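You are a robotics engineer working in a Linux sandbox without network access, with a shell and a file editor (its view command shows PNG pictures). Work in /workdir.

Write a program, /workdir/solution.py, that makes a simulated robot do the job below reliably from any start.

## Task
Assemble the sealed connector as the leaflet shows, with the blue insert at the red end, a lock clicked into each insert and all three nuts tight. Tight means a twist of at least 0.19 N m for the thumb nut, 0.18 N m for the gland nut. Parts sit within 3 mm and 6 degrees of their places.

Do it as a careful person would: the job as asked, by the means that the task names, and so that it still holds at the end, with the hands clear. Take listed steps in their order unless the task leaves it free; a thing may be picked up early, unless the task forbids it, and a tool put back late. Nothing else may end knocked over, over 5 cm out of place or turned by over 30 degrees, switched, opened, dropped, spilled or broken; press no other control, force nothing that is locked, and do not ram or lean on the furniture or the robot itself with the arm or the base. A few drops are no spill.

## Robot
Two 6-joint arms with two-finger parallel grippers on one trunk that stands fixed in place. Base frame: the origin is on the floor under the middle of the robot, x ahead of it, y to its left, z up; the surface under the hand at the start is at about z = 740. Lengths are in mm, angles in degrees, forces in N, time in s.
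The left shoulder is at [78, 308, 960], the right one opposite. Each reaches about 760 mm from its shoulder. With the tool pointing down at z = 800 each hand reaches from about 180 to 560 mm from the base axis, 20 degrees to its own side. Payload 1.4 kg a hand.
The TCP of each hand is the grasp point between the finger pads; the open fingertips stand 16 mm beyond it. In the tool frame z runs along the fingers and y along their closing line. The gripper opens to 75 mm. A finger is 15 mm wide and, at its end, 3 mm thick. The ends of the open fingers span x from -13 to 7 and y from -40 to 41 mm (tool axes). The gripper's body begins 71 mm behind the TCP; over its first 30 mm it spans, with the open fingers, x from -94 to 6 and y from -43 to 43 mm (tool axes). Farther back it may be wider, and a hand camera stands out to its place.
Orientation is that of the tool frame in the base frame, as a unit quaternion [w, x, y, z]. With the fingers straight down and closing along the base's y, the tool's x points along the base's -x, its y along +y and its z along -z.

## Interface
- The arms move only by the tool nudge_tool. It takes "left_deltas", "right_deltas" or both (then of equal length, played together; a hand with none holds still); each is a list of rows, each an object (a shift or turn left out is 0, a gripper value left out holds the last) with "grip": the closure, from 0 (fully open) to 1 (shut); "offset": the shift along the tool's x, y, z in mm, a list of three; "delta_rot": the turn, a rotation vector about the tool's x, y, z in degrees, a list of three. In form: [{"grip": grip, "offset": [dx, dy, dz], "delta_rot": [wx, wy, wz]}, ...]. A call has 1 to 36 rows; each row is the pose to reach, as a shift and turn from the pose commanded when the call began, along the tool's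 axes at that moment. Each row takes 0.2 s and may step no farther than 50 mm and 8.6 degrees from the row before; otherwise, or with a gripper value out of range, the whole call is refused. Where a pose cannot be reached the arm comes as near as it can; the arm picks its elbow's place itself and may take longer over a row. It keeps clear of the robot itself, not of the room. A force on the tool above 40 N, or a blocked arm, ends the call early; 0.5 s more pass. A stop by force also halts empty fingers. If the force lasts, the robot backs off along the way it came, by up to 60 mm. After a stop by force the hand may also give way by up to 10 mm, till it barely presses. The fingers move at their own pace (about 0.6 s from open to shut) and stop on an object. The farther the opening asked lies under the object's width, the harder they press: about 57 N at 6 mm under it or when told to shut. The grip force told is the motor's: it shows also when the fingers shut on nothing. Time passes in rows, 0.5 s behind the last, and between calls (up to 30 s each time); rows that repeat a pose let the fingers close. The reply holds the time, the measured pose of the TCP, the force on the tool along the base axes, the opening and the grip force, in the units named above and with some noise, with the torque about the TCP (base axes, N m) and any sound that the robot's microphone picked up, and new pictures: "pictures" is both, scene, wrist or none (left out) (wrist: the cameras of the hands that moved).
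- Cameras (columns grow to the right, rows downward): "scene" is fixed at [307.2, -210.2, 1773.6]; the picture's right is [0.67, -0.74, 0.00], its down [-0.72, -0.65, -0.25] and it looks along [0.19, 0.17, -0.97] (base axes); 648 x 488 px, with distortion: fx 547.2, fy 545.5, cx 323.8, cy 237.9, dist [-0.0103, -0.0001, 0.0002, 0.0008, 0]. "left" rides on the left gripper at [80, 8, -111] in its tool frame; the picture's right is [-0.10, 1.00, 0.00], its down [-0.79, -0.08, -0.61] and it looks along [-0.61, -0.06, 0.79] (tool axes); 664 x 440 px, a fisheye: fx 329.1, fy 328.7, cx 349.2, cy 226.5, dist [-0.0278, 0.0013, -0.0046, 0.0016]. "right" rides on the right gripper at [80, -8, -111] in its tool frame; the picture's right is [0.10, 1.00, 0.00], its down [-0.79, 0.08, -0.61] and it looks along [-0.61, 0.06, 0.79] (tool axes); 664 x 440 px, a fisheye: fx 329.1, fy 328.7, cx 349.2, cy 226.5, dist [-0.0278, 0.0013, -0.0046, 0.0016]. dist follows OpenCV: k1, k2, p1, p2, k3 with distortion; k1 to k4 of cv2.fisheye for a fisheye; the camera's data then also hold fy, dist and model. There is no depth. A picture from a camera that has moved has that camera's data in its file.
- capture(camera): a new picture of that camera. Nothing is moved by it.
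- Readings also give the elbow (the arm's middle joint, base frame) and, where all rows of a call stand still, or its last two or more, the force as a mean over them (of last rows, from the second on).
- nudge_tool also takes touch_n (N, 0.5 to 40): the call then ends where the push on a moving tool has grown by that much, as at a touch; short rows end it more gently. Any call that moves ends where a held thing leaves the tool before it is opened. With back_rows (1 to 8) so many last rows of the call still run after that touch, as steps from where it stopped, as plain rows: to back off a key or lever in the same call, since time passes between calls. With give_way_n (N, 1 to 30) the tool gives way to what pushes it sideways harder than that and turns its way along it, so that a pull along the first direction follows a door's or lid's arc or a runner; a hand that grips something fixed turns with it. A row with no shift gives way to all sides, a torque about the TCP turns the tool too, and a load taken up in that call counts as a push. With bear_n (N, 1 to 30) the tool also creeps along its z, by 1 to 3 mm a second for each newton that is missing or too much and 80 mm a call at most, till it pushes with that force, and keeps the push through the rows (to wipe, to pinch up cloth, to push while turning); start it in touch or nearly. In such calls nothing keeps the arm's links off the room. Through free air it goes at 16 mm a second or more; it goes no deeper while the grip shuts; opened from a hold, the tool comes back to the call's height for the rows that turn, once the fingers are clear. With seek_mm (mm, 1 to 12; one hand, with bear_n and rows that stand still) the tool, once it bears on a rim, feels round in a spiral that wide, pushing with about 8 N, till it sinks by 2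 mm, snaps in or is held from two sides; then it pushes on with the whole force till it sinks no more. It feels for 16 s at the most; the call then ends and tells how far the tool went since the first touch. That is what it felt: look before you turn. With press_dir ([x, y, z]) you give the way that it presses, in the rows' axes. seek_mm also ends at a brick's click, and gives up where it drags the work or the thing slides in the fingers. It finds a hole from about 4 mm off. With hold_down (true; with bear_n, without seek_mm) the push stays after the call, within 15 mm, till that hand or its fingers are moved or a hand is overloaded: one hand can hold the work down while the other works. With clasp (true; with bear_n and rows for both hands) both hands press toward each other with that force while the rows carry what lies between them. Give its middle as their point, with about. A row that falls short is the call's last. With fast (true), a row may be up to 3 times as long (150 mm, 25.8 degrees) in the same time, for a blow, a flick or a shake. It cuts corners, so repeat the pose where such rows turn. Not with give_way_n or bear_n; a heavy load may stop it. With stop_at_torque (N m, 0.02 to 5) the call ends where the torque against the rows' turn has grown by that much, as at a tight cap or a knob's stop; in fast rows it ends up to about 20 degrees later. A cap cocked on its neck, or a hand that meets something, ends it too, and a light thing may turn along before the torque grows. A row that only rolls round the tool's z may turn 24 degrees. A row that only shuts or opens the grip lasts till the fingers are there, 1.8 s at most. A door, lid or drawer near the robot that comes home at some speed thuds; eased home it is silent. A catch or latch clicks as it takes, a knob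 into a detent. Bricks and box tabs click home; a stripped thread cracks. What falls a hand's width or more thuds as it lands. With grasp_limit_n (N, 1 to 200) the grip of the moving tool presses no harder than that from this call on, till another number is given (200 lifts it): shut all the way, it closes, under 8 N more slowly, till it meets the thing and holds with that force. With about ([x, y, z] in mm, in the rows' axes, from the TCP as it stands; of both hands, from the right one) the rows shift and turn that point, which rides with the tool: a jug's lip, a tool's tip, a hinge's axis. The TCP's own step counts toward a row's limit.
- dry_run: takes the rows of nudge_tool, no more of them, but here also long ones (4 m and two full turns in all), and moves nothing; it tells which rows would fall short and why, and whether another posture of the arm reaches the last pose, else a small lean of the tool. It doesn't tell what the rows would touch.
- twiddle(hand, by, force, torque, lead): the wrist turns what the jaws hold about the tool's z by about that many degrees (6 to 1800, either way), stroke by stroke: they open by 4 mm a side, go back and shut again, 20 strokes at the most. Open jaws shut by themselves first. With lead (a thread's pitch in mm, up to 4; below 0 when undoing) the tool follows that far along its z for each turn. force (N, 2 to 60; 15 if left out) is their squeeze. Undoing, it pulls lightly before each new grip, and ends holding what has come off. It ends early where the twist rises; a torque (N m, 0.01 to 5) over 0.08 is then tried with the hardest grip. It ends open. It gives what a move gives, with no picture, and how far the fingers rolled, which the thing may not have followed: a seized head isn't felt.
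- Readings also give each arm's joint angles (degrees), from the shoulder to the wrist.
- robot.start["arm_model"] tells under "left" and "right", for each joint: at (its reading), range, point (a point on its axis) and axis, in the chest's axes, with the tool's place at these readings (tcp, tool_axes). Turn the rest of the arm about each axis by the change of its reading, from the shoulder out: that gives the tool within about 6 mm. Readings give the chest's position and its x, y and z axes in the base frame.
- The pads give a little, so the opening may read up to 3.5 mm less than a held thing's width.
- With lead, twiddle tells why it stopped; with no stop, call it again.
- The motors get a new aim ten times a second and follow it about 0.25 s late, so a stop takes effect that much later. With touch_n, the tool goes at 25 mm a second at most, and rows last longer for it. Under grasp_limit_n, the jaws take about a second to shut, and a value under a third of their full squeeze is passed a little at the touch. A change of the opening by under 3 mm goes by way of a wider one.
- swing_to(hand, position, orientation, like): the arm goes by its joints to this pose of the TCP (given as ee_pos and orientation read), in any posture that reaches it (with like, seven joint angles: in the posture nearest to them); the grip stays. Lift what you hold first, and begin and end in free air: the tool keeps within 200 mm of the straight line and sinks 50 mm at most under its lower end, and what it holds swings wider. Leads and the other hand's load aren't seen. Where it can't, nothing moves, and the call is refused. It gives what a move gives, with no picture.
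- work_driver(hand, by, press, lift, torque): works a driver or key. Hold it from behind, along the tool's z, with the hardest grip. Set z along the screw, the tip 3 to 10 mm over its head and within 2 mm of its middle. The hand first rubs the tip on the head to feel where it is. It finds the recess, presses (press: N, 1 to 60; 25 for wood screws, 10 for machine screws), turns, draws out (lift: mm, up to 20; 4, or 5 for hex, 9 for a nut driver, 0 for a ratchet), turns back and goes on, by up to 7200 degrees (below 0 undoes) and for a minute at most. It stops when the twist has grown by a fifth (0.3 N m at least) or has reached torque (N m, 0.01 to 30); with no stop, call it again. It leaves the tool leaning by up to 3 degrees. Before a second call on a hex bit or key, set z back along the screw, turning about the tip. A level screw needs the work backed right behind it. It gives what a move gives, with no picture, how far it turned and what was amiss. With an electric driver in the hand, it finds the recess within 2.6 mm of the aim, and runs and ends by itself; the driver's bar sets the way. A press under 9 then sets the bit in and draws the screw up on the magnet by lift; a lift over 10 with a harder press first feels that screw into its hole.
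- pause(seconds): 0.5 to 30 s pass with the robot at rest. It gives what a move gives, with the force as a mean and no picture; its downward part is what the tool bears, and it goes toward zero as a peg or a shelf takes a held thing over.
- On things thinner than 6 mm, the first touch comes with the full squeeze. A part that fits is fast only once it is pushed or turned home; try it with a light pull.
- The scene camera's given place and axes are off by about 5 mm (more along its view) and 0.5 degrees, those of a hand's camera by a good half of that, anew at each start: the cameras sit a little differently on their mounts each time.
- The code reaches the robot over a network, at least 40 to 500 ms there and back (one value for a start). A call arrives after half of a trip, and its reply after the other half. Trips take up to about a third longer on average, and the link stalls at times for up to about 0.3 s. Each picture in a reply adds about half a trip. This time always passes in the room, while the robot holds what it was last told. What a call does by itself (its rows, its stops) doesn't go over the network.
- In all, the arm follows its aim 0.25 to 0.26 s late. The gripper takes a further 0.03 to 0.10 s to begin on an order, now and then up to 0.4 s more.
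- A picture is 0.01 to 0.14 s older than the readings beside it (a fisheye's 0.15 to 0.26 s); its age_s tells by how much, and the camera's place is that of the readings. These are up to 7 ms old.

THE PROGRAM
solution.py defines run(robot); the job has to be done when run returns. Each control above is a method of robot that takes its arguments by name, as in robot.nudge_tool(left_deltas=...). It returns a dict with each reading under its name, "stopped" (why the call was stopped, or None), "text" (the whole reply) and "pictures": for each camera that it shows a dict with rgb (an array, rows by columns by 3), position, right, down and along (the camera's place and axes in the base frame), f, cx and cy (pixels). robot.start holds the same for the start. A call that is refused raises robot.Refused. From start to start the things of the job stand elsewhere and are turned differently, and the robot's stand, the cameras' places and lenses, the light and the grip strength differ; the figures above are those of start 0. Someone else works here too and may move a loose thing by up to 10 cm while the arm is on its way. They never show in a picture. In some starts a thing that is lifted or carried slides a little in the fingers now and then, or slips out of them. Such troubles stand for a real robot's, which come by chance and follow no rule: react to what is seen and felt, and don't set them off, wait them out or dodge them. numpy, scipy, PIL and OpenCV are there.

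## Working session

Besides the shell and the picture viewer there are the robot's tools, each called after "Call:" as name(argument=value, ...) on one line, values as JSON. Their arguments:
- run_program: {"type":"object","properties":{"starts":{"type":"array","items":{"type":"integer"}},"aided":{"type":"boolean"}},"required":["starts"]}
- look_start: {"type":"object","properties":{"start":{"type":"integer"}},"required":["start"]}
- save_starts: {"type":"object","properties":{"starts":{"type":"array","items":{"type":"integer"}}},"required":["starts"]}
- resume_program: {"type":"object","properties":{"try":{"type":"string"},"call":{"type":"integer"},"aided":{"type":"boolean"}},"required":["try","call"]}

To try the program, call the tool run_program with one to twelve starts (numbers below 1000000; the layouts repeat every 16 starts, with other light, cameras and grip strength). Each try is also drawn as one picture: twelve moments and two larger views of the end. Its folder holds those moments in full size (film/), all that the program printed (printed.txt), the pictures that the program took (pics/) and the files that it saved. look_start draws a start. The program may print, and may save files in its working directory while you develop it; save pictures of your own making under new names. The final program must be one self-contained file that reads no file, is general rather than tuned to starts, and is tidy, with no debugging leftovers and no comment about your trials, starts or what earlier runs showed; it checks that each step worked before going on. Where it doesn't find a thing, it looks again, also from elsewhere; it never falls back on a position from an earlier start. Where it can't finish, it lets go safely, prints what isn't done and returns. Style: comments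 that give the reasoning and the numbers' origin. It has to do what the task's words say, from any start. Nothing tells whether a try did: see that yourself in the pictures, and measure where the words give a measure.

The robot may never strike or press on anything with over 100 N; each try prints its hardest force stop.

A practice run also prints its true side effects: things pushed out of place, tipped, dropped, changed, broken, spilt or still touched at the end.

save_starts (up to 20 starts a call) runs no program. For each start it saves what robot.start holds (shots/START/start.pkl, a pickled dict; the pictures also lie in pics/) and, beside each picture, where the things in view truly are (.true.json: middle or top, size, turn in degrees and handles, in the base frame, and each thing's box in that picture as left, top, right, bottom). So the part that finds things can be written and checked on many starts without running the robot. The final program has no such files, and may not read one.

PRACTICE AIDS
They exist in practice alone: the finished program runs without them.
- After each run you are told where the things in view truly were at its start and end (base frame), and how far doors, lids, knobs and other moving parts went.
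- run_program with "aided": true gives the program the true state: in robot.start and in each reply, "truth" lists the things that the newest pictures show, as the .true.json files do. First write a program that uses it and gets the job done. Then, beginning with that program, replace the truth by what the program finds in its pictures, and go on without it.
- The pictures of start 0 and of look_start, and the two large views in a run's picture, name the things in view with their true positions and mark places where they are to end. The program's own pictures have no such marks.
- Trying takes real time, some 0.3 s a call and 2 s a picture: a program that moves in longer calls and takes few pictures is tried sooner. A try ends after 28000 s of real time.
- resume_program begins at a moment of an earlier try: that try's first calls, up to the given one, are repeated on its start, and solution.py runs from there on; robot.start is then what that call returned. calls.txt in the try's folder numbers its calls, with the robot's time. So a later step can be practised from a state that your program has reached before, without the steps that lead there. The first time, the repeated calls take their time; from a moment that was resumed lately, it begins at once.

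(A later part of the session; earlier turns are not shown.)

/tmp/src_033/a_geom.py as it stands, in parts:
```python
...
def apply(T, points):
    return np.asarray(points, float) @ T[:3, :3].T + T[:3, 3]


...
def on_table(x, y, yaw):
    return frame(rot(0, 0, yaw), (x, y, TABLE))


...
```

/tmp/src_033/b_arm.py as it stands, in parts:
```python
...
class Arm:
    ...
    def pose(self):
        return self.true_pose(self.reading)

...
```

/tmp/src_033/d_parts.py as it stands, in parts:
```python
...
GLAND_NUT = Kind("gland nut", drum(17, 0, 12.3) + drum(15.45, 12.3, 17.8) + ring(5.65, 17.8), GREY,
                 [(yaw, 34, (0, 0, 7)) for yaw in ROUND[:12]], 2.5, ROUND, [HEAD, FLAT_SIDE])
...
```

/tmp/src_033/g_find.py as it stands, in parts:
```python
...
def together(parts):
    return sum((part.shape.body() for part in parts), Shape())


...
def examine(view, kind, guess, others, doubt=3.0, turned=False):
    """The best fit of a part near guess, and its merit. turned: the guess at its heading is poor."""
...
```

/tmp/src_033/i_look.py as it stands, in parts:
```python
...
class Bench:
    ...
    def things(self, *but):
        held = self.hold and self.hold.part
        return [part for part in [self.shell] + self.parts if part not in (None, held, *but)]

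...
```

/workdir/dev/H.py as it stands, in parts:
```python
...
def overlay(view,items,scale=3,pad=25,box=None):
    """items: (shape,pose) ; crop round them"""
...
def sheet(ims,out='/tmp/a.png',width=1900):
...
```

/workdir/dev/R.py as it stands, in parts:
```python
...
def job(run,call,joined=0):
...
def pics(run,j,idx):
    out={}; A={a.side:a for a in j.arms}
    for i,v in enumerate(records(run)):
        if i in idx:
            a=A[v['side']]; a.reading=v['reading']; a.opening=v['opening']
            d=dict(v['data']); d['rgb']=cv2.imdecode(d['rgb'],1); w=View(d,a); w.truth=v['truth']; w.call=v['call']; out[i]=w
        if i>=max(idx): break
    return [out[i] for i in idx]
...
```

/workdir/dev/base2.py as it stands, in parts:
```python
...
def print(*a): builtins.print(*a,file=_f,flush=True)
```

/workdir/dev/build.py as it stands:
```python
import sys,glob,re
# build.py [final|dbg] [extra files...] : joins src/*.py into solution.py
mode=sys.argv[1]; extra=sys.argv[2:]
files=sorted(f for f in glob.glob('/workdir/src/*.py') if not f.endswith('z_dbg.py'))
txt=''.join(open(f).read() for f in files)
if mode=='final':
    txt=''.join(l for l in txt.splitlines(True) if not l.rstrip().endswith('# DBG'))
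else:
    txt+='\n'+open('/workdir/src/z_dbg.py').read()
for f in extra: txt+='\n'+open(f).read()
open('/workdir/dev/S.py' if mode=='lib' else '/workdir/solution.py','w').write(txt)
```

```bash
cd /workdir/src; cat g_find.py d_parts.py
```

```text
# ---------------------------------------------------------------- finding
# The table within the arms' reach, as a grid of cells.
CORNER, CELL, CELLS = np.array([130.0, -560.0]), 2.0, (330, 560)
GROUND = np.dstack([*(np.indices(CELLS) * CELL + CORNER[:, None, None]), np.full(CELLS, TABLE)])
# Merits: other things stay under the first, a part taken the wrong way up mostly under the
# second in a close picture, and always under the third.
SURE, CLEAR, CERTAIN = 0.55, 0.72, 0.85


class Part:
    def __init__(self, kind, pose):
        self.kind, self.pose, self.doubted = kind, pose, False

    @property
    def shape(self):
        return self.kind.shape.at(self.pose)

    @property
    def lowest(self):
        return apply(self.pose, self.kind.shape.corners)[:, 2].min()

    @property
    def middle(self):
        return apply(self.pose, self.kind.middle)


def together(parts):
    return sum((part.shape.body() for part in parts), Shape())


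def room(blocked):
    """For each cell, the distance to the nearest blocked one."""
    return cv2.distanceTransform((~blocked).astype(np.uint8), cv2.DIST_L2, 5) * CELL


def table_colour(views):
    """Most of what lies between the two arms is bare table; the brighter half of it is the lit part."""
    points = GROUND[85:235:5, 180:380:5].reshape(-1, 3)
    colours = np.vstack([lookup(view.image, view.project(points))[view.shows(points)] for view in views])
    return np.median(colours[colours[:, 1] >= np.median(colours[:, 1])], 0)


def stain(views, tint, height, others):
    """For each cell, the share of the pictures that show that tint at that height over it."""
    total, weight = np.zeros(CELLS), np.full(CELLS, 1e-9)
    for view in views:
        image = np.where(view.blind | view.cover(others, 2), np.nan, view.coloured(tint))
        values = lookup(image.astype(np.float32), view.project(GROUND + [0, 0, height]))
        near = np.isfinite(values) / np.square(GROUND - view.eye).sum(2)
        total, weight = total + near * np.nan_to_num(values), weight + near
    return (total / weight).astype(np.float32)


def table_top(views):
    """The cells of the table, which stands square to the robot.

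    Only near by are its edges set off against the floor; the wall farther out has its colour.
    """
    def span(shares):   # the stretch that holds most above a share of one third
        total = np.r_[0, np.cumsum(shares - 1 / 3)]
        end = np.argmax(total - np.minimum.accumulate(total))
        return slice(np.argmin(total[:end + 1]), end)

    bare, top = stain(views, BARE, 0, Shape())[:185] > 0.7, np.zeros(CELLS, bool)
    top[span(bare[:, 180:330].mean(1)).start:, span(bare[70:].mean(0))] = True
    return room(~top) > 8   # nothing would stay on the very edge


def patches(plan, top, shape, count):
    """The poses on the table at which a shape's footprint best matches the patches of a plan."""
    reach = math.ceil(np.abs(shape.corners[:, :2]).max() * 1.2 / CELL) + 5
    best, yaws = np.zeros(CELLS, np.float32), np.zeros(CELLS)
    for yaw in range(0, 180, 5 if reach > 30 else 30):
        tread = np.zeros((2 * reach + 1,) * 2, np.uint8)
        for _, corners in shape.at(turn(0, 0, yaw)).solids:
            outline = ((corners[:, 1::-1] / CELL + reach) * 16).astype(np.int32)
            cv2.fillConvexPoly(tread, cv2.convexHull(outline), 1, shift=4)
        border = cv2.dilate(tread, disc(4)) - tread
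        match = top * cv2.filter2D(plan, -1, tread / tread.sum() - 0.8 * border / border.sum())
        best, yaws = np.maximum(best, match), np.where(match > best, yaw, yaws)
    poses = []
    while len(poses) < count and best.max() > 0.15:
        i, j = np.unravel_index(best.argmax(), CELLS)
        poses.append(on_table(*GROUND[i, j, :2], yaws[i, j]))
        cv2.circle(best, (int(j), int(i)), 2 * reach // 3, 0, -1)
    return poses


def overlap(view, kind, pose, others):
    """How well a part at that pose fills the patch of its colour there, from 0 to 1."""
    shape, seen = kind.shape.at(pose), ~(view.blind | view.cover(others, 2))
    inside = view.cover(shape) & seen
    border = view.cover(shape, 6) & ~view.cover(shape, 2) & seen
    return max(colour[inside].sum() / max(inside.sum(), 1) - colour[border].sum() / max(border.sum(), 1)
               for colour in map(view.coloured, kind.tints))


def examine(view, kind, guess, others, doubt=3.0, turned=False):
    """The best fit of a part near guess, and its merit. turned: the guess at its heading is poor."""
    large, lies = kind.size.max() > 60, quarters(guess) == 1
    tilt = 6 if kind.perch and large else doubt / 4   # the gasket may lie aslant on its holder
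    yaw = 0.1 if kind.turns == ROUND and not lies else 45 if turned and not large else 3 + 2 * turned
    slide = doubt * (1 + 1.5 * (large and turned))
    spread = [slide, slide, doubt + kind.perch / 2 * turned, tilt, tilt, yaw]
    middle = shift(*apply(guess, kind.middle))
    fits = [locate(view, kind.shape, middle @ turn(0, 0, flip) @ inv(middle) @ guess, spread, others=others)
            for flip in ((0, 180) if turned and (lies or kind.tint is MIXED) else (0,))]
    # Colour tells nothing of steel that mirrors the hand close by, nor of a part in front of others.
    backed = others.hides(apply(guess, [kind.middle]), 2 * apply(guess, kind.middle) - view.eye)[0]
    trust = 1 if (kind.tint is STEEL or backed) and not turned else 0.4
    return max(((fit.score * min(1, trust + overlap(view, kind, fit.pose, others)), fit.pose) for fit in fits),
               key=lambda pair: pair[0])


def triangulate(kind, trials):
    """One pose from several (merit, pose, view): each is good to 1.5 mm across its ray, 8 along it."""
    trials = sorted(trials, key=lambda trial: -trial[0])
    pose, weights, pull = trials[0][1], np.zeros((3, 3)), np.zeros(3)
    for merit, other, view in trials:
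        middle = apply(other, kind.middle)
        ray = (middle - view.eye) / norm(middle - view.eye)
        if merit > trials[0][0] - 0.25 and norm(middle - apply(pose, kind.middle)) < 15:
            weight = np.eye(3) / 1.5 ** 2 - np.outer(ray, ray) * (1 / 1.5 ** 2 - 1 / 8 ** 2)
            weights, pull = weights + weight, pull + weight @ middle
    return shift(*np.linalg.solve(weights, pull) - apply(pose, kind.middle)) @ pose


def clearest(views, shape, others):
    """The pictures that show most of a shape, the one that shows it largest first."""
    corners = shape.corners
    points = np.vstack([corners, (corners + corners.mean(0)) / 2])
    shares = [view.shows(points, others).mean() for view in views]
    worth = [share ** 3 / norm(view.eye - corners.mean(0)) for share, view in zip(shares, views)]
    return [views[i] for i in np.argsort(worth)[::-1] if shares[i] > 0.6]


def guesses(views, kind, rest, others, top, count):
    """Where a part may rest: a patch of its colour is sharpest at about the height of its top faces."""
    shape = kind.shape.at(rest)
    height = heights(shape.at(shift(*GROUND[100, 100])))
    for tint in kind.tints:
        plan = stain(views, tint, 0.9 * height[height > 0].mean(), others)
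        yield from (pose @ rest for pose in patches(plan, top, shape, count))


def search(views, kind, others, top=True, count=1, doubt=3.0, fallen=False):
    """(merit, part) for each likely part of a kind, best first: patches of its colour, then their edges.

    Where it may have fallen, every way up is tried, for a wrong one can fit well too.
    """
    found = []
    for rank, rest in enumerate(kind.rests if fallen else kind.rests[:kind.usual]):
        perch = kind.perch * (lean(rest) == 0)
        rest, earlier = raised(rest, perch / 2), len(found) * fallen
        for guess in guesses(views, kind, rest, others, top, count + 4 + 2 * fallen):
            certain = [part for merit, part in apart(found[earlier:]) if merit > CERTAIN]
            if len(certain) >= count:
                break
            if any(norm((part.middle - apply(guess, kind.middle))[:2]) < 20 for part in certain):
                continue
            trials = [(*examine(view, kind, guess, others, doubt, turned=True), view)
                      for view in clearest(views, kind.shape.at(guess), others)[:3]]
            if trials:
                part = Part(kind, triangulate(kind, trials))
                afloat = abs(part.pose[2, 3] - TABLE - rest[2, 3]) - perch / 2 - 1.3 * doubt
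                merit = np.mean(sorted(trial[0] for trial in trials)[-2:]) - 0.025 * np.clip(afloat, 0, 12)
                found.append((merit - 0.03 * (rank >= kind.usual), part))
    return apart(found)


def apart(found):
    """Of finds that share a place, the best."""
    kept = []
    for merit, part in sorted(found, key=lambda pair: -pair[0]):
        if all(norm(part.middle - other.middle) > 18 for _, other in kept):
            kept.append((merit, part))
    return kept


def carve(views, others):
    """How high unknown things stand over each cell: all space but that through which bare table shows.

    With the light glancing off it, wood can pass for table; so one picture in four has to agree.
    """
    ground, levels = GROUND[::2, ::2], np.arange(2, 60, 4)
    votes = np.zeros(levels.shape + ground.shape[:2] + (2,), int)
    for view in views:
        bare = view.coloured(BARE) > 0
        known = view.blind | view.cover(others, 7)
        marks = np.dstack([cv2.erode((bare & ~view.blind).astype(np.uint8), disc(2)), ~bare & ~known])
        for i, level in enumerate(levels):
            votes[i] += lookup(marks, view.project(ground + [0, 0, level])) > 0
    height = 4.0 * np.cumprod(votes[..., 1] > 3 * votes[..., 0], 0).sum(0)
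    height = np.kron(height, np.ones((2, 2))).astype(np.float32)
    return cv2.dilate(cv2.erode(height, np.ones((3, 3))), np.ones((5, 5)))


def face_red_end(shell, views):
    """The shell's edges are the same either way round; its red end is to be the one at -x."""
    def redness(pose):
        end = apply(pose, [(-82, y, 2) for y in range(-24, 25, 4)])
        return sum(lookup(cv2.dilate(view.coloured(RED), disc(2)), view.project(end))[view.shows(end)].sum()
                   for view in views)
    shell.pose = max(shell.pose, shell.pose @ turn(0, 0, 180), key=redness)


def glimpses(views):
    """Before calibration pictures disagree by centimetres, so each is searched for the shell alone."""
    return [(*pair, view) for view in views for pair in search([view], SHELL, Shape(), doubt=6)[:1]]


def lacking(kind, parts):
    return sum(needed is kind for needed, _ in STEPS) - sum(part.kind is kind for part in parts)


def take_stock(arms, views):
    """The shell, the loose parts and the table. The shell calibrates the arms; each part refines that."""
    found = sorted((glimpse for glimpse in glimpses(views) if glimpse[0] > SURE), key=lambda g: -g[0])
    found = [glimpse for glimpse in found if gap(glimpse[1].pose, found[0][1].pose)[0] < 70]
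    if len(found) < 3:
        raise Setback("the shell was not found")
    shell = Part(SHELL, on_table(*found[0][1].pose[:2, 3], heading(found[0][1].pose)))
    sightings, parts = [], []
    for _, part, view in found:
        pose = part.pose @ turn(0, 0, 180 * (gap(part.pose, shell.pose)[1] > 90))
        sightings.append(Sighting(view, shell, Fit([view], SHELL.shape, pose, [5, 5, 5, 3, 3, 3])))
    calibrate(arms, views, sightings)
    top = table_top(views)
    kinds = [HOOD] + INSERTS + [GLAND_NUT, GASKET, THUMB_NUT, LOCK]   # the plainest first
    for enough, kind in itertools.product((CLEAR, SURE), kinds):   # doubtful ones when the rest is known
        count, others = lacking(kind, parts), together([shell] + parts)
        if not count:
            continue
        new = search(views, kind, others, top, count)
        log('FOUND', kind.name, [(round(m, 2), *p.pose[:3, 3].round().tolist(), round(lean(p.pose))) for m, p in new[:count + 1]])  # DBG
        new = [part for merit, part in new[:count] if merit > enough]
        for part in new:
            for view in clearest(views, part.shape, others)[:6 * (lean(part.pose) < 4 and not kind.perch)]:
                fit = locate(view, kind.shape, part.pose, [3, 3, 3, 0.7, 0.7, 1.5], others=others)
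                sightings += [Sighting(view, part, fit)] * (fit.score > 0.65)
        parts += new
        calibrate(arms, views, sightings, 3)
    face_red_end(shell, views)
    return shell, parts, top

# The hand in its tool frame, from the task's figures and from the fingers' outline in pictures.
FULL_OPENING = 75.0
PAD = np.array([1.0, 0.0, 10.0])   # middle of the fingers' ends, 6 mm from the tip and from either side


def fingers(opening):
    """Each finger is a triangular plate that thickens from 2.5 mm at its tip to 24 mm at its root."""
    return sum((shape.at(shift(0, side * opening / 2, 0)) for side, shape in FINGER.items()), Shape())


FINGER = {side: solid([(x, side * y, z) for z, back, thick in ((16, -5, 2.5), (-8, -29, 7.5))
                       for x in (7, back) for y in (0, thick)])
          + solid([(x, side * y, z) for z, back, thick in ((-8, -29, 7.5), (-46, -68, 24), (-71, -90, 24))
                   for x in (7, back) for y in (0, thick)]) for side in (-1, 1)}
PALM = solid([(x, y, z) for x in (-94, 7) for y in (-43, 43) for z in (-58, -101)])
CAMERA = solid([(x, y, z) for x in (7, 94) for y in (-22, 22) for z in (-97, -130)])
HAND_BULK = np.vstack([(PALM + CAMERA).skin(30), fingers(FULL_OPENING).corners])


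# What the camera sees of the fully open fingers: outer edge, back edge, inner edge of the tip, tip.
FINGER_OUTLINE = sum((path([(x, side * y, z) for x, y, z in edge], spacing=spacing) for side in (-1, 1)
                      for edge, spacing in (([(6.5, 41.4, 14), (6.5, 45.1, -7)], 1.6),
                                            ([(6.5, 46.9, -13), (6.5, 58.15, -40)], 1.6),
                                            ([(-9.5, 37.8, 12), (-45.5, 40.55, -24)], 1.6),
                                            ([(-3.5, 37.75, 16), (4.5, 37.7, 16)], 1.6),
                                            ([(7.1, 38.1, 16), (7.1, 39.5, 16)], 0.3))), Shape())


class Kind:
    """A kind of part. Its frame has the origin in the middle of its underside and z up.

    tint: log of red and of blue over green, as against the table, or GREY.
    holds: (yaw of the closing line from the y axis, width, place of the pads).
    floor: how low the fingers may reach on it, so that they clear what it is fitted to.
    turns: the turns about z that leave it the same.
    tumbles: the turns from upright that it can rest in; usual: how many rests need no fall.
    perch: how high it may stand on a holder.
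    """

    def __init__(self, name, shape, tint, holds, floor, turns=(0, 180), tumbles=(), usual=1, perch=0):
        self.name, self.shape, self.tint, self.holds = name, shape, tint, holds
        self.floor, self.turns, self.usual, self.perch = floor, turns, usual, perch
        self.size, self.middle = np.ptp(shape.corners, axis=0), shape.corners.mean(0)
        self.middle[2] = self.size[2] / 2
        self.tread = Shape(shape.solids).skin(max(6, self.size.max() / 12))
        self.rests = [np.eye(4)]
        for T in (turn(*angles) for angles in tumbles):
            corners = apply(T, shape.corners)
            self.rests.append(shift(*-apply(T, self.middle)[:2], -corners[:, 2].min()) @ T)

    @property
    def tints(self):
        return [GREY, STEEL] if self.tint is STEEL else [self.tint]


# The parts' measures come from fitting these shapes to close pictures of them.
POCKETS = (-36.0, -12.0, 12.0, 36.0)   # along the shell's x, from the red end
STUDS = (-64.0, 64.0)
DECK, COLLAR, STUD_TOP = 16.0, 26.0, 80.5   # heights on the shell
ROUND = range(0, 360, 15)
FLAT_SIDE, NARROW_SIDE, HEAD = TUMBLES = (0, 90, 0), (90, 0, 0), (0, 180, 0)
RED, GREY, STEEL, BARE, MIXED = (1.02, -0.02), "grey or white", "steel", "bare table", "anything but table"

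SHELL = Kind("shell",
             block(88, 28, 0, 2, foot=False) + block(76, 27, 2, DECK, foot=False)
             + row_of(path([(0, -27, 2), (0, 27, 2)]), (-76, 76))
             + block(49, 18.45, DECK, COLLAR) + row_of(hole(9.68, 15.18, COLLAR), POCKETS)
             + row_of(drum(2.85, DECK + 2, STUD_TOP, rims=False) + ring(2.85, STUD_TOP), STUDS),
             GREY, [(0, 56, (x, 0, 10)) for x in (0, -7, 7)] + [(90, 4.6, (0, 0, 22))], 4.5, turns=(0,))
INSERTS = [Kind(colour + " insert", block(9.42, 14.89, 2.6, 36.1) + hole(2.7, 10, 36.1)
                + solid(oblong(7.5, 13, 0) + oblong(9.3, 14.8, 2.6)), tint,
                [(0, 30, (0, 0, 30)), (90, 19, (0, 0, 30))], 25, tumbles=TUMBLES)
           for colour, tint in (("blue", (-0.53, 0.62)), ("white", GREY),   # the leaflet's order
                                ("green", (-0.69, -0.47)), ("yellow", (0.11, -1.19)))]
LOCK = Kind("lock", block(3.6, 11.76, 10.5, 20) + block(2.4, 9.7, 2.4, 11, foot=False)
            + drum(2.4, -9.7, 9.7, rims=False).at(shift(0, 0, 2.4) @ turn(90, 0, 0)), RED,
            [(0, 24, (0, 0, 16)), (90, 8, (0, 0, 16))], 11.5, tumbles=TUMBLES, usual=2, perch=7)
GASKET = Kind("gasket",
              row_of(solid(oblong(12.55, 25.95, 0) + oblong(12.55, 25.95, 4.55)), (-62.35, 62.35))
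              + sum((solid(oblong(74.9, 3.32, 0) + oblong(74.9, 3.32, 4.55)).at(shift(0, y, 0))
                     for y in (-22.63, 22.63)), Shape())
              + sum((hole(74.9, 25.95, z) + hole(49.8, 19.3, z) for z in (0, 4.55)), Shape())
              + row_of(hole(3.7, 3.7, 4.55), STUDS), (0.55, -0.52),
              [(0, 52, (x, 0, 0)) for x in (0, -20, 20)], 0.7, perch=12)
HOOD = Kind("hood", block(74.8, 25.85, 0, 45.3) + row_of(hole(3.5, 3.5, 45.3), STUDS)
            + drum(11, 45.3, 56.5) + ring(7.4, 56.5), GREY,
            [(0, 52, (0, 0, 30))] + [(yaw, 22, (0, 0, 54)) for yaw in (45, 90, 135)], 15,
            tumbles=[NARROW_SIDE])
THUMB_NUT = Kind("thumb nut", drum(7, 0, 4, rims=False) + drum(12.95, 4, 13.9) + ring(2.95, 13.9), STEEL,
                 [(yaw, 26, (0, 0, 7)) for yaw in ROUND[:12]], 2.5, ROUND, [HEAD, FLAT_SIDE])
GLAND_NUT = Kind("gland nut", drum(17, 0, 12.3) + drum(15.45, 12.3, 17.8) + ring(5.65, 17.8), GREY,
                 [(yaw, 34, (0, 0, 7)) for yaw in ROUND[:12]], 2.5, ROUND, [HEAD, FLAT_SIDE])

# The job in the leaflet's order: each kind with its seat on the shell. All seats are measured.
PLUGS = ([(kind, shift(x, 0, 6)) for kind, x in zip(INSERTS, POCKETS)]
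         + [(LOCK, shift(x, 0, 31.5)) for x in POCKETS])
COVERS = [(GASKET, shift(0, 0, DECK)), (HOOD, shift(0, 0, DECK + GASKET.size[2]))]
NUTS = [(THUMB_NUT, shift(x, 0, 67)) for x in STUDS] + [(GLAND_NUT, shift(0, 0, 67))]
STEPS = PLUGS + COVERS + NUTS
```

```bash
cd /workdir/dev; cat H.py; grep -n "view" ../runs/033_start19/out.txt | awk -F'[][]' '$2>=43 && $2<=49 || $2>=764 && $2<=775' | head -20
```

```text
import os,sys,pickle,glob,time,subprocess
os.environ['OFFLINE']='1'
subprocess.run([sys.executable,'/workdir/dev/build.py','lib'])
sys.path.insert(0,'/workdir/dev')
import S
from S import *
class Fake:
    def __init__(s,start): s.start=start; s.truth=start.get('truth')
def records(run):
    f=open(f'/workdir/runs/{run}/views.pkl','rb')
    while True:
        try: yield pickle.load(f)
        except EOFError: return
def load(run,only=None,calibrated=False):
    robot=Fake(pickle.load(open(f'/workdir/runs/{run}/start.pkl','rb')))
    arms={s:Arm(robot,s) for s in('left','right')}; views=[]
    for i,v in enumerate(records(run)):
        if only is not None and i not in only: views.append(None); continue
        a=arms[v['side']]; a.reading=v['reading']; a.opening=v['opening']
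        if calibrated: a.correct(v['errors']); a.mount=v['mount']
        d=dict(v['data']); d['rgb']=cv2.imdecode(d['rgb'],1)
        w=View(d,a); w.truth=v['truth']; w.call=v['call']; w.rec=v; views.append(w)
    return robot,arms,views
def tpose(t):
    return frame(rot(0,0,t['yaw']),[*t['centre'][:2],t['foot_top_z'][0]])
def overlay(view,items,scale=3,pad=25,box=None):
    """items: (shape,pose) ; crop round them"""
    U=[]
    for shape,pose in items:
        p,_=shape.edges(apply(inv(pose),view.eye)); U.append(view.project(apply(pose,p)))
    A=np.vstack(U) if U else None
    x0,y0,x1,y1=box or (*np.maximum(A.min(0)-pad,0).astype(int),*np.minimum(A.max(0)+pad,view.size).astype(int))
    im=view.data['rgb'][y0:y1,x0:x1,::-1]
    if im.size==0: return np.zeros((10,10,3),np.uint8)
    im=cv2.resize(im,None,fx=scale,fy=scale,interpolation=cv2.INTER_CUBIC)
    for k,uv in enumerate(U):
        for u in (uv-[x0,y0]+.5)*scale-.5: cv2.circle(im,tuple((u*16).astype(int)),12,[(0,255,0),(255,0,255),(255,255,0)][k%3],-1,cv2.LINE_AA,4)
    return im
def sheet(ims,out='/tmp/a.png',width=1900):
    rows=[[]]
    for i in ims:
        i=i[:,:width]
        if sum(j.shape[1]+4 for j in rows[-1])+i.shape[1]>width: rows.append([])
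        rows[-1].append(i)
    H=sum(max(j.shape[0] for j in r)+4 for r in rows if r); M=np.zeros((H,max(sum(j.shape[1]+4 for j in r) for r in rows),3),np.uint8); y=0
    for r in rows:
        if not r: continue
        x=0
        for j in r: M[y:y+j.shape[0],x:x+j.shape[1]]=j; x+=j.shape[1]+4
        y+=max(j.shape[0] for j in r)+4
    cv2.imwrite(out,M)
RUNS=[f'005_start{s}' for s in (0,1,2,3,4,5,6,9,12,13,14,15)]
def dims(make,g,obs,its=6,fixed=(),prior=1.0,verbose=True):
    """obs: list of dict(views,pose,spread,prior,margin); joint fit of shape numbers"""
    keys=[k for k in g if k not in fixed]
    for it in range(its):
        A=np.zeros((len(keys),)*2);b=np.zeros(len(keys)); sh=make(g); sc=[]
        alt=[make({**g,k:g[k]+.003}) for k in keys]
        for o in obs:
            f=Fit(o['views'],sh,o['pose'],o['spread'],prior=o['prior'],windows=(3,2,1.5) if it else (5,3.5,2.5,2),margin=o.get('margin',1.0)); o['pose']=P=f.pose; sc.append(f.score); o['score']=f.score
            if f.score<o.get('least',.4): continue
            Jp=[];Jg=[];M=[];W=[]; c=apply(P,f.pivot)
            for v in o['views']:
                eye=apply(inv(P),v.eye); E=lambda s:Shape((),s.points,s.tangents,s.rounds).edges(eye)
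                p,t=E(sh); vis=~sh.hides(p,eye); p=apply(P,p); vis&=v.shows(p) if o.get('margin',1) else True
                if not vis.any(): continue
                uv,n=v.normals(p,t@P[:3,:3].T); w=3 if it<its-2 else 2; m,con=v.find_edges(uv,n,w)
                sl=np.stack([((v.project(p+.05*a)-uv)*n).sum(1)/.05 for a in np.eye(3)],1)
                Jp.append(np.c_[sl,np.radians(np.cross(p-c,sl))])
                Jg.append(np.stack([((apply(P,q)-p)*sl).sum(1)/.003 if len(q:=E(s)[0])==len(p) else 0*m for s in alt],1))
                M.append(m);W.append(vis*np.clip(con/FAINT-.8,0,1)/(1+(m/(.3*w))**2))
            Jp,Jg,M,W=np.vstack(Jp),np.vstack(Jg),np.concatenate(M),np.concatenate(W)
            St=np.diag(1/np.array(o['spread'],float)**2); back=np.r_[apply(o['prior'],f.pivot)-c,rotvec(o['prior'][:3,:3]@P[:3,:3].T)]
            Hpp=Jp.T@(Jp*W[:,None])+St;Hpg=Jp.T@(Jg*W[:,None]);K=np.linalg.solve(Hpp,Hpg)
            A+=Jg.T@(Jg*W[:,None])-Hpg.T@K;b+=Jg.T@(W*M)-K.T@(Jp.T@(W*M)+St@back)
        x=np.linalg.solve(A+prior*np.eye(len(keys)),b)
        for k,d in zip(keys,x): g[k]+=float(d)
        if verbose and it in(0,its-2,its-1): print({k:round(x,2) for k,x in g.items()},'score',np.round(np.percentile(sc,[10,50,90]),2))
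    return g
85:[43] view 23
89:[44] view 24
93:[46] view 25
95:[47] view 26
97:[48] view 27
101:[49] view 28
1244:[764] view 155
1253:[768] view 156
1258:[771] view 157
1260:[772] view 158
1262:[773] view 159
```

```bash
cd /workdir/src; cat e_view.py
```

```text
# ---------------------------------------------------------------- seeing

def camera_frame(data):
    u, _, v = np.linalg.svd(np.array([data["right"], data["down"], data["along"]], float).T)
    return frame(u @ v, data["position"])


def lookup(image, uv):
    uv = np.ascontiguousarray(uv, np.float32)
    flat = uv.reshape(-1, uv.shape[-2], 2) if uv.ndim > 2 else uv[None]
    values = cv2.remap(image, flat, None, cv2.INTER_LINEAR, borderMode=cv2.BORDER_REPLICATE)
    return values.reshape(uv.shape[:-1] + image.shape[2:])


def disc(radius):
    return cv2.getStructuringElement(cv2.MORPH_ELLIPSE, (2 * radius + 1,) * 2)


def fleeting(method):
    """A property that is large but quickly made anew, and so is kept for the last few pictures only."""
    return property(functools.lru_cache(4)(method))


class View:
    """A picture of a hand's fisheye camera, with the place that it was taken from."""

    def __init__(self, data, arm):
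        self.data, self.arm, self.reading = data, arm, arm.reading
        self.opening, self.load = arm.opening, Shape()
        self.focal = np.array([data["f"], data["fy"]])
        self.centre = np.array([data["cx"], data["cy"]])
        self.lens = np.r_[1.0, data["dist"]][::-1]
        self.size = np.array(data["rgb"].shape[1::-1])
        self.play = np.zeros(6)   # what the arm's error model leaves unexplained in this one view
        self.place()

    def place(self):
        self.hand = self.arm.true_pose(self.reading) @ twist(self.play)
        self.camera = self.hand @ self.arm.mount
        self.eye = self.camera[:3, 3]
        self.gripper = (fingers(self.opening) + PALM + self.load).at(self.hand)

    def project(self, points):
        local = (points - self.eye) @ self.camera[:3, :3]
        r = np.hypot(local[..., 0], local[..., 1]) + 1e-9
        angle = np.minimum(np.arctan2(r, local[..., 2]), 1.5)
        bent = angle * np.polyval(self.lens, angle * angle)
        return local[..., :2] * (bent / r)[..., None] * self.focal + self.centre

    def rays(self, uv):
        m = (np.asarray(uv, float) - self.centre) / self.focal
        bent = np.hypot(m[..., 0], m[..., 1]) + 1e-9
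        angle = bent
        for _ in range(4):
            angle = bent / np.polyval(self.lens, angle * angle)
        local = np.concatenate([m * (np.sin(angle) / bent)[..., None], np.cos(angle)[..., None]], -1)
        return local @ self.camera[:3, :3].T

    def on_plane(self, uv, z):
        rays = self.rays(uv)
        return self.eye + rays * ((z - self.eye[2]) / np.minimum(rays[..., 2:], -0.05))

    def framed(self, uv, border=3):
        """Inside the picture and inside the lens's circle, which is about 345 px in radius."""
        inside = (uv > border).all(-1) & (uv < self.size - 1 - border).all(-1)
        return inside & (np.linalg.norm(uv - self.centre, axis=-1) < 335)

    def shows(self, points, others=Shape(), margin=1.0):
        seen = self.framed(self.project(points)) & ~self.gripper.hides(points, self.eye, margin)
        return seen & ~others.hides(points, self.eye, 0.5)

    def cover(self, shape, margin=0):
        """The pixels that a shape fills. The lens bends edges, so points along them are drawn too."""
        mask = np.zeros(self.size[::-1], np.uint8)
        for _, corners in shape.solids:
            points = [corners + share * (corners[:, None] - corners) for share in (0.25, 0.5)]
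            uv = self.project(np.reshape(points, (-1, 3)))
            cv2.fillConvexPoly(mask, cv2.convexHull((uv * 16).astype(np.int32)), 1, shift=4)
        return cv2.dilate(mask, disc(margin)) > 0

    def blind(self):
        return self.cover(self.gripper, 4) | ~self.framed(self.pixels)

    @property
    def pixels(self):
        return np.dstack(np.meshgrid(*map(np.arange, self.size)))

    @fleeting
    def image(self):
        return cv2.GaussianBlur(self.data["rgb"].astype(np.float32), (0, 0), 0.7)

    @fleeting
    def light(self):
        """Log of each colour's brightness, as against the lit table."""
        return np.log((cv2.GaussianBlur(self.image, (0, 0), 0.9) + 8) / (self.arm.table_colour + 8))

    def lit(self):
        return self.light[..., 1] > SHADE

    def tints(self):
        """Log of red and of blue over green, as against the table near by: free of cast and shade.

        Each pass takes in more of the table, whose tint drifts smoothly, but crosses no step in tint.
        """
        tints = (self.light[..., ::2] - self.light[..., 1:2]).astype(np.float32)
        plain = self.lit & (np.abs(tints.sum(2)) < 0.15) & ~self.blind
        for limit in (0.05, 0.05, 0.04, 0.04, 0.03):
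            table = np.float32(plain & (np.abs(cv2.blur(tints, (5, 5)) @ [-1, 1]) < limit))[..., None]
            share = cv2.blur(table, (121, 121))[..., None]
            tints -= cv2.blur(tints * table, (121, 121)) / (share + 0.02)
        return tints

    def coloured(self, tint):
        """How much each pixel looks like a thing of that tint, from 0 to 1."""
        blue, plain = self.tints @ [-1, 1], np.abs(self.tints.sum(2)) < 0.3
        if tint is GREY:   # grey and white are bluer than the table by 0.05 to 0.3, blue is by 1.1
            return np.float32(np.clip(blue / 0.04 - 0.6, 0, 1) * (plain & (blue < 0.6)))
        if tint is STEEL:   # it may mirror the table's tint, but is lighter or darker by an eighth
            green = self.data["rgb"][..., 1].copy()
            odd = np.abs(np.log((self.image[..., 1] + 8) / (cv2.medianBlur(green, 51) + 8.0))) > 0.12
            return np.maximum(self.coloured(GREY), np.float32(plain & odd))
        if tint is BARE:   # shade next to red or brown things is warmer by up to 0.2
            return np.float32(plain & (blue > -0.2) & (blue < 0.045) & self.lit)
        if tint is MIXED:
            return 1 - self.coloured(BARE)
        along = self.tints @ tint / norm(tint)
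        across = np.abs(self.tints @ (tint[1], -tint[0])) / norm(tint)
        return ((along > 0.55 * norm(tint)) & (across < 0.33 * along)).astype(np.float32)

    def normals(self, points, tangents):
        uv = self.project(points)
        along = self.project(points + 0.1 * tangents) - uv
        along /= np.linalg.norm(along, axis=-1, keepdims=True) + 1e-12
        return uv, along[..., ::-1] * [1, -1]

    def find_edges(self, uv, normals, window):
        """For each point, how far along its normal the likeliest edge lies (px), and its contrast."""
        steps = np.arange(-window - 1, window + 1.01, 0.5)
        along = normals[:, ::-1] * [1, -1]
        strip = sum(lookup(self.image, (uv + side * along)[:, None] + steps[:, None] * normals[:, None])
                    for side in (-1.3, 0.0, 1.3)) / 3
        slope = np.linalg.norm(strip[:, 2:] - strip[:, :-2], axis=2)
        contrast = slope / np.sqrt(strip[:, 1:-1].mean(2) + 10)   # grain grows with the root of the light
        steps = steps[2:-2]
        peak = (slope[:, 1:-1] >= slope[:, :-2]) & (slope[:, 1:-1] > slope[:, 2:])
        merit = peak * np.minimum(contrast[:, 1:-1], 1.5) * np.exp(-0.5 * (steps / (0.6 * window)) ** 2)
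        best, rows = merit.argmax(1), np.arange(len(uv))
        a, b, c = (slope[rows, best + i] for i in range(3))
        offset = steps[best] + np.clip(0.25 * (a - c) / np.minimum(a - 2 * b + c, -1e-6), -0.5, 0.5)
        return offset, contrast[rows, best + 1] * peak[rows, best]

    @fleeting
    def crests(self):
        """The picture's edges, thinned and made alike in strength, as vectors at twice their angle.

        Doubling the angle drops the sign of the contrast, which depends on what lies behind a part.
        """
        gx, gy = (cv2.Sobel(self.image, -1, *order) / 8 for order in ((1, 0), (0, 1)))
        field = np.dstack([(gx * gx - gy * gy).sum(2), 2 * (gx * gy).sum(2)])
        size, angle = cv2.cartToPolar(field[..., 0], field[..., 1])
        pixels, normal = self.pixels, np.dstack([np.cos(angle / 2), np.sin(angle / 2)])
        crest = (size >= lookup(size, pixels + normal)) & (size >= lookup(size, pixels - normal))
        trust = np.clip(np.sqrt(size / (self.image.mean(2) + 10)) / FAINT - 0.8, 0, 1) * crest
        return 3 * cv2.GaussianBlur(field * (trust / (size + 1e-6))[..., None], (0, 0), 1.2)

    def votes(self, shape, pose, moves, others=Shape()):
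        """About what share of a shape's edges lies on the picture's, for each shift of its pose."""
        points, tangents = shape.edges(apply(inv(pose), self.eye))
        points, tangents = apply(pose, points), tangents @ pose[:3, :3].T
        seen = np.flatnonzero(self.shows(points, others))
        seen = seen[::1 + len(seen) // 150]
        if len(seen) < 8:
            return np.zeros(len(moves))
        c, s = self.normals(points[seen], tangents[seen])[1].T
        found = lookup(self.crests, self.project(points[seen] + moves[:, None]))
        return (found[..., 0] * (c * c - s * s) + found[..., 1] * 2 * c * s).mean(1)


FAINT = 0.25   # the least contrast that stands out of the grain
SHADE = -1.0   # log of the brightness of the table's deepest shade


class Fit:
    """The pose at which a shape's edges lie on those of one or more pictures.

    spread: how far the pose may lie from prior (mm and degrees, along and about axes).
    score: the share of the visible edges that was found; seen: how many points were visible.
    """

    def __init__(self, views, shape, pose, spread, prior=None, axes=np.eye(3), others=Shape(),
                 windows=(5, 3.5, 2.5, 2, 1.5), margin=1.0):
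        prior = pose if prior is None else prior
        stiff = np.diag(1 / np.array(spread, float) ** 2)
        pivot = shape.corners.mean(0) if shape.solids else shape.points.mean(0)
        for window in windows:
            centre = apply(pose, pivot)
            rows, misses, strength = [np.zeros((0, 6))], [np.zeros(0)], [np.zeros(0)]
            for view in views:
                points, tangents = shape.edges(apply(inv(pose), view.eye))
                points, tangents = apply(pose, points), tangents @ pose[:3, :3].T
                seen = view.shows(points, others, margin) if margin else view.framed(view.project(points))
                if not seen.any():
                    continue
                points = points[seen]
                uv, normals = view.normals(points, tangents[seen])
                slope = np.stack([((view.project(points + 0.05 * axis) - uv) * normals).sum(1) / 0.05
                                  for axis in axes.T], 1)
                rows.append(np.c_[slope, np.radians(np.cross((points - centre) @ axes, slope))])
                miss, contrast = view.find_edges(uv, normals, window)
                misses.append(miss)
                strength.append(contrast)
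            J, miss, contrast = np.vstack(rows), np.concatenate(misses), np.concatenate(strength)
            back = np.r_[(apply(prior, pivot) - centre) @ axes,
                         rotvec(prior[:3, :3] @ pose[:3, :3].T) @ axes]
            # Neighbouring samples err together, so each counts as if it were good to 1 px only.
            trust = np.clip(contrast / FAINT - 0.8, 0, 1)
            step = np.zeros(6)
            for _ in range(5):
                weight = trust / (1 + ((miss - J @ step) / (0.3 * window)) ** 2)
                self.information = J.T @ (J * weight[:, None])
                step = np.linalg.solve(self.information + stiff, J.T @ (weight * miss) + stiff @ back)
            pose = shift(*centre + axes @ step[:3]) @ frame(rot(axes @ step[3:])) @ shift(*-centre) @ pose
        self.pose, self.pivot, self.seen = pose, pivot, len(miss)
        self.pull = J.T @ (weight * (miss - J @ step))
        self.score = float((trust * (np.abs(miss - J @ step) < 0.8)).sum()) / max(self.seen, 12)
        self.doubt = np.sqrt(np.linalg.inv(self.information + stiff).diagonal())


def lattice(reach, step, axes=np.eye(3)):
    """Shifts on a grid, as far as reach along each of the axes."""
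    ticks = [np.arange(-(limit // step), limit // step + 1) * step for limit in reach]
    return np.array(list(itertools.product(*ticks))) @ axes.T


def likeliest(view, shape, poses, moves, others=Shape(), count=4):
    """The few best of all the poses under all the shifts, no two of them alike."""
    votes = np.array([view.votes(shape, pose, moves, others) for pose in poses])
    corners, chosen = shape.corners, []
    for index in np.argsort(-votes, axis=None)[:40 * count]:
        pose = shift(*moves[index % len(moves)]) @ poses[index // len(moves)]
        uv = view.project(apply(pose, corners))
        if all(np.linalg.norm(uv - other, axis=1).mean() > 3.5 for _, other in chosen):
            chosen.append((pose, uv))
            if len(chosen) == count:
                break
    return [pose for pose, _ in chosen]


def locate(view, shape, prior, spread, axes=np.eye(3), others=Shape()):
    """Like Fit, but searching first: a fit alone can settle on the far side of a thin wall.

    The search leaves range and tilt to the fit, so a poor result is searched from once more.
    """
    spread, pose, best = np.array(spread, float), prior, None
    for _ in range(3):
        centre = apply(pose, shape.corners.mean(0))
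        step = norm(centre - view.eye) / 150   # about 2 px
        notch = math.degrees(3 * step / np.ptp(shape.corners, axis=0).max())
        wide = spread[3:] == spread[3:].max()
        poses = [shift(*centre) @ turn(*angles) @ shift(*-centre) @ pose
                 for angles in lattice(2 * spread[3:] * wide, notch, axes)]
        sight = np.abs((centre - view.eye) @ axes)   # a shift along the line of sight hardly shows
        moves = lattice(2.5 * spread[:3] * (sight < sight.max()), step, axes)
        fit = max((Fit([view], shape, guess, spread, prior, axes, others)
                   for guess in likeliest(view, shape, poses, moves, others)), key=lambda fit: fit.score)
        if best and fit.score < best.score + 0.03:
            return max(best, fit, key=lambda fit: fit.score)
        best, pose = fit, fit.pose
        if not 0.33 < fit.score < 0.78:
            break
    return best
```

```bash
cd /workdir/dev; export OMP_NUM_THREADS=1; cat > q1.py <<'E'
from R import *
run='033_start19'
j=job(run,48)
V=pics(run,j,[24,25,26,27,156,157,158,159])
g=[p for p in j.parts if p.kind is GLAND_NUT][0]
print(g.pose.round(1))
up=on_table(*g.pose[:2,3],0)
ims=[]
for v in V[1:]:
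    ims.append(overlay(v,[(GLAND_NUT.shape,g.pose)],3)); 
    o=together(j.things(g))
    for name,P in(('down',g.pose),('up',up)):
        m,p=examine(v,GLAND_NUT,P,o,3,True); m2,p2=examine(v,GLAND_NUT,P,o,3,False)
        print(v.call,name,round(m,2),round(m2,2),apply(p,GLAND_NUT.middle).round(1))
    ims.append(overlay(v,[(GLAND_NUT.shape,p)],3))
sheet(ims)
E
python q1.py
```

```text
[[  -0.5   -0.9    0.   412.2]
 [  -0.9    0.5    0.  -165.4]
 [  -0.    -0.    -1.   756.4]
 [   0.     0.     0.     1. ]]
46 down 0.91 0.91 [ 414.1 -166.3  742.3]
46 up 0.83 0.83 [ 414.3 -166.4  746.9]
47 down 0.94 0.94 [ 412.2 -164.3  745.4]
47 up 0.81 0.81 [ 413.3 -163.3  746.6]
48 down 0.88 0.88 [ 412.2 -166.   749.1]
48 up 0.77 0.77 [ 412.3 -163.   748.2]
768 down 0.22 0.22 [ 413.8 -164.8  745.9]
768 up 0.5 0.5 [ 413.8 -163.7  752.3]
771 down 0.89 0.89 [ 411.8 -165.7  745. ]
771 up 0.73 0.73 [ 412.  -166.5  747.7]
772 down 0.92 0.92 [ 412.1 -163.7  743.3]
772 up 0.82 0.82 [ 412.3 -163.6  748.2]
773 down 0.91 0.91 [ 411.8 -164.   744.9]
773 up 0.74 0.74 [ 411.5 -163.4  747.9]
```

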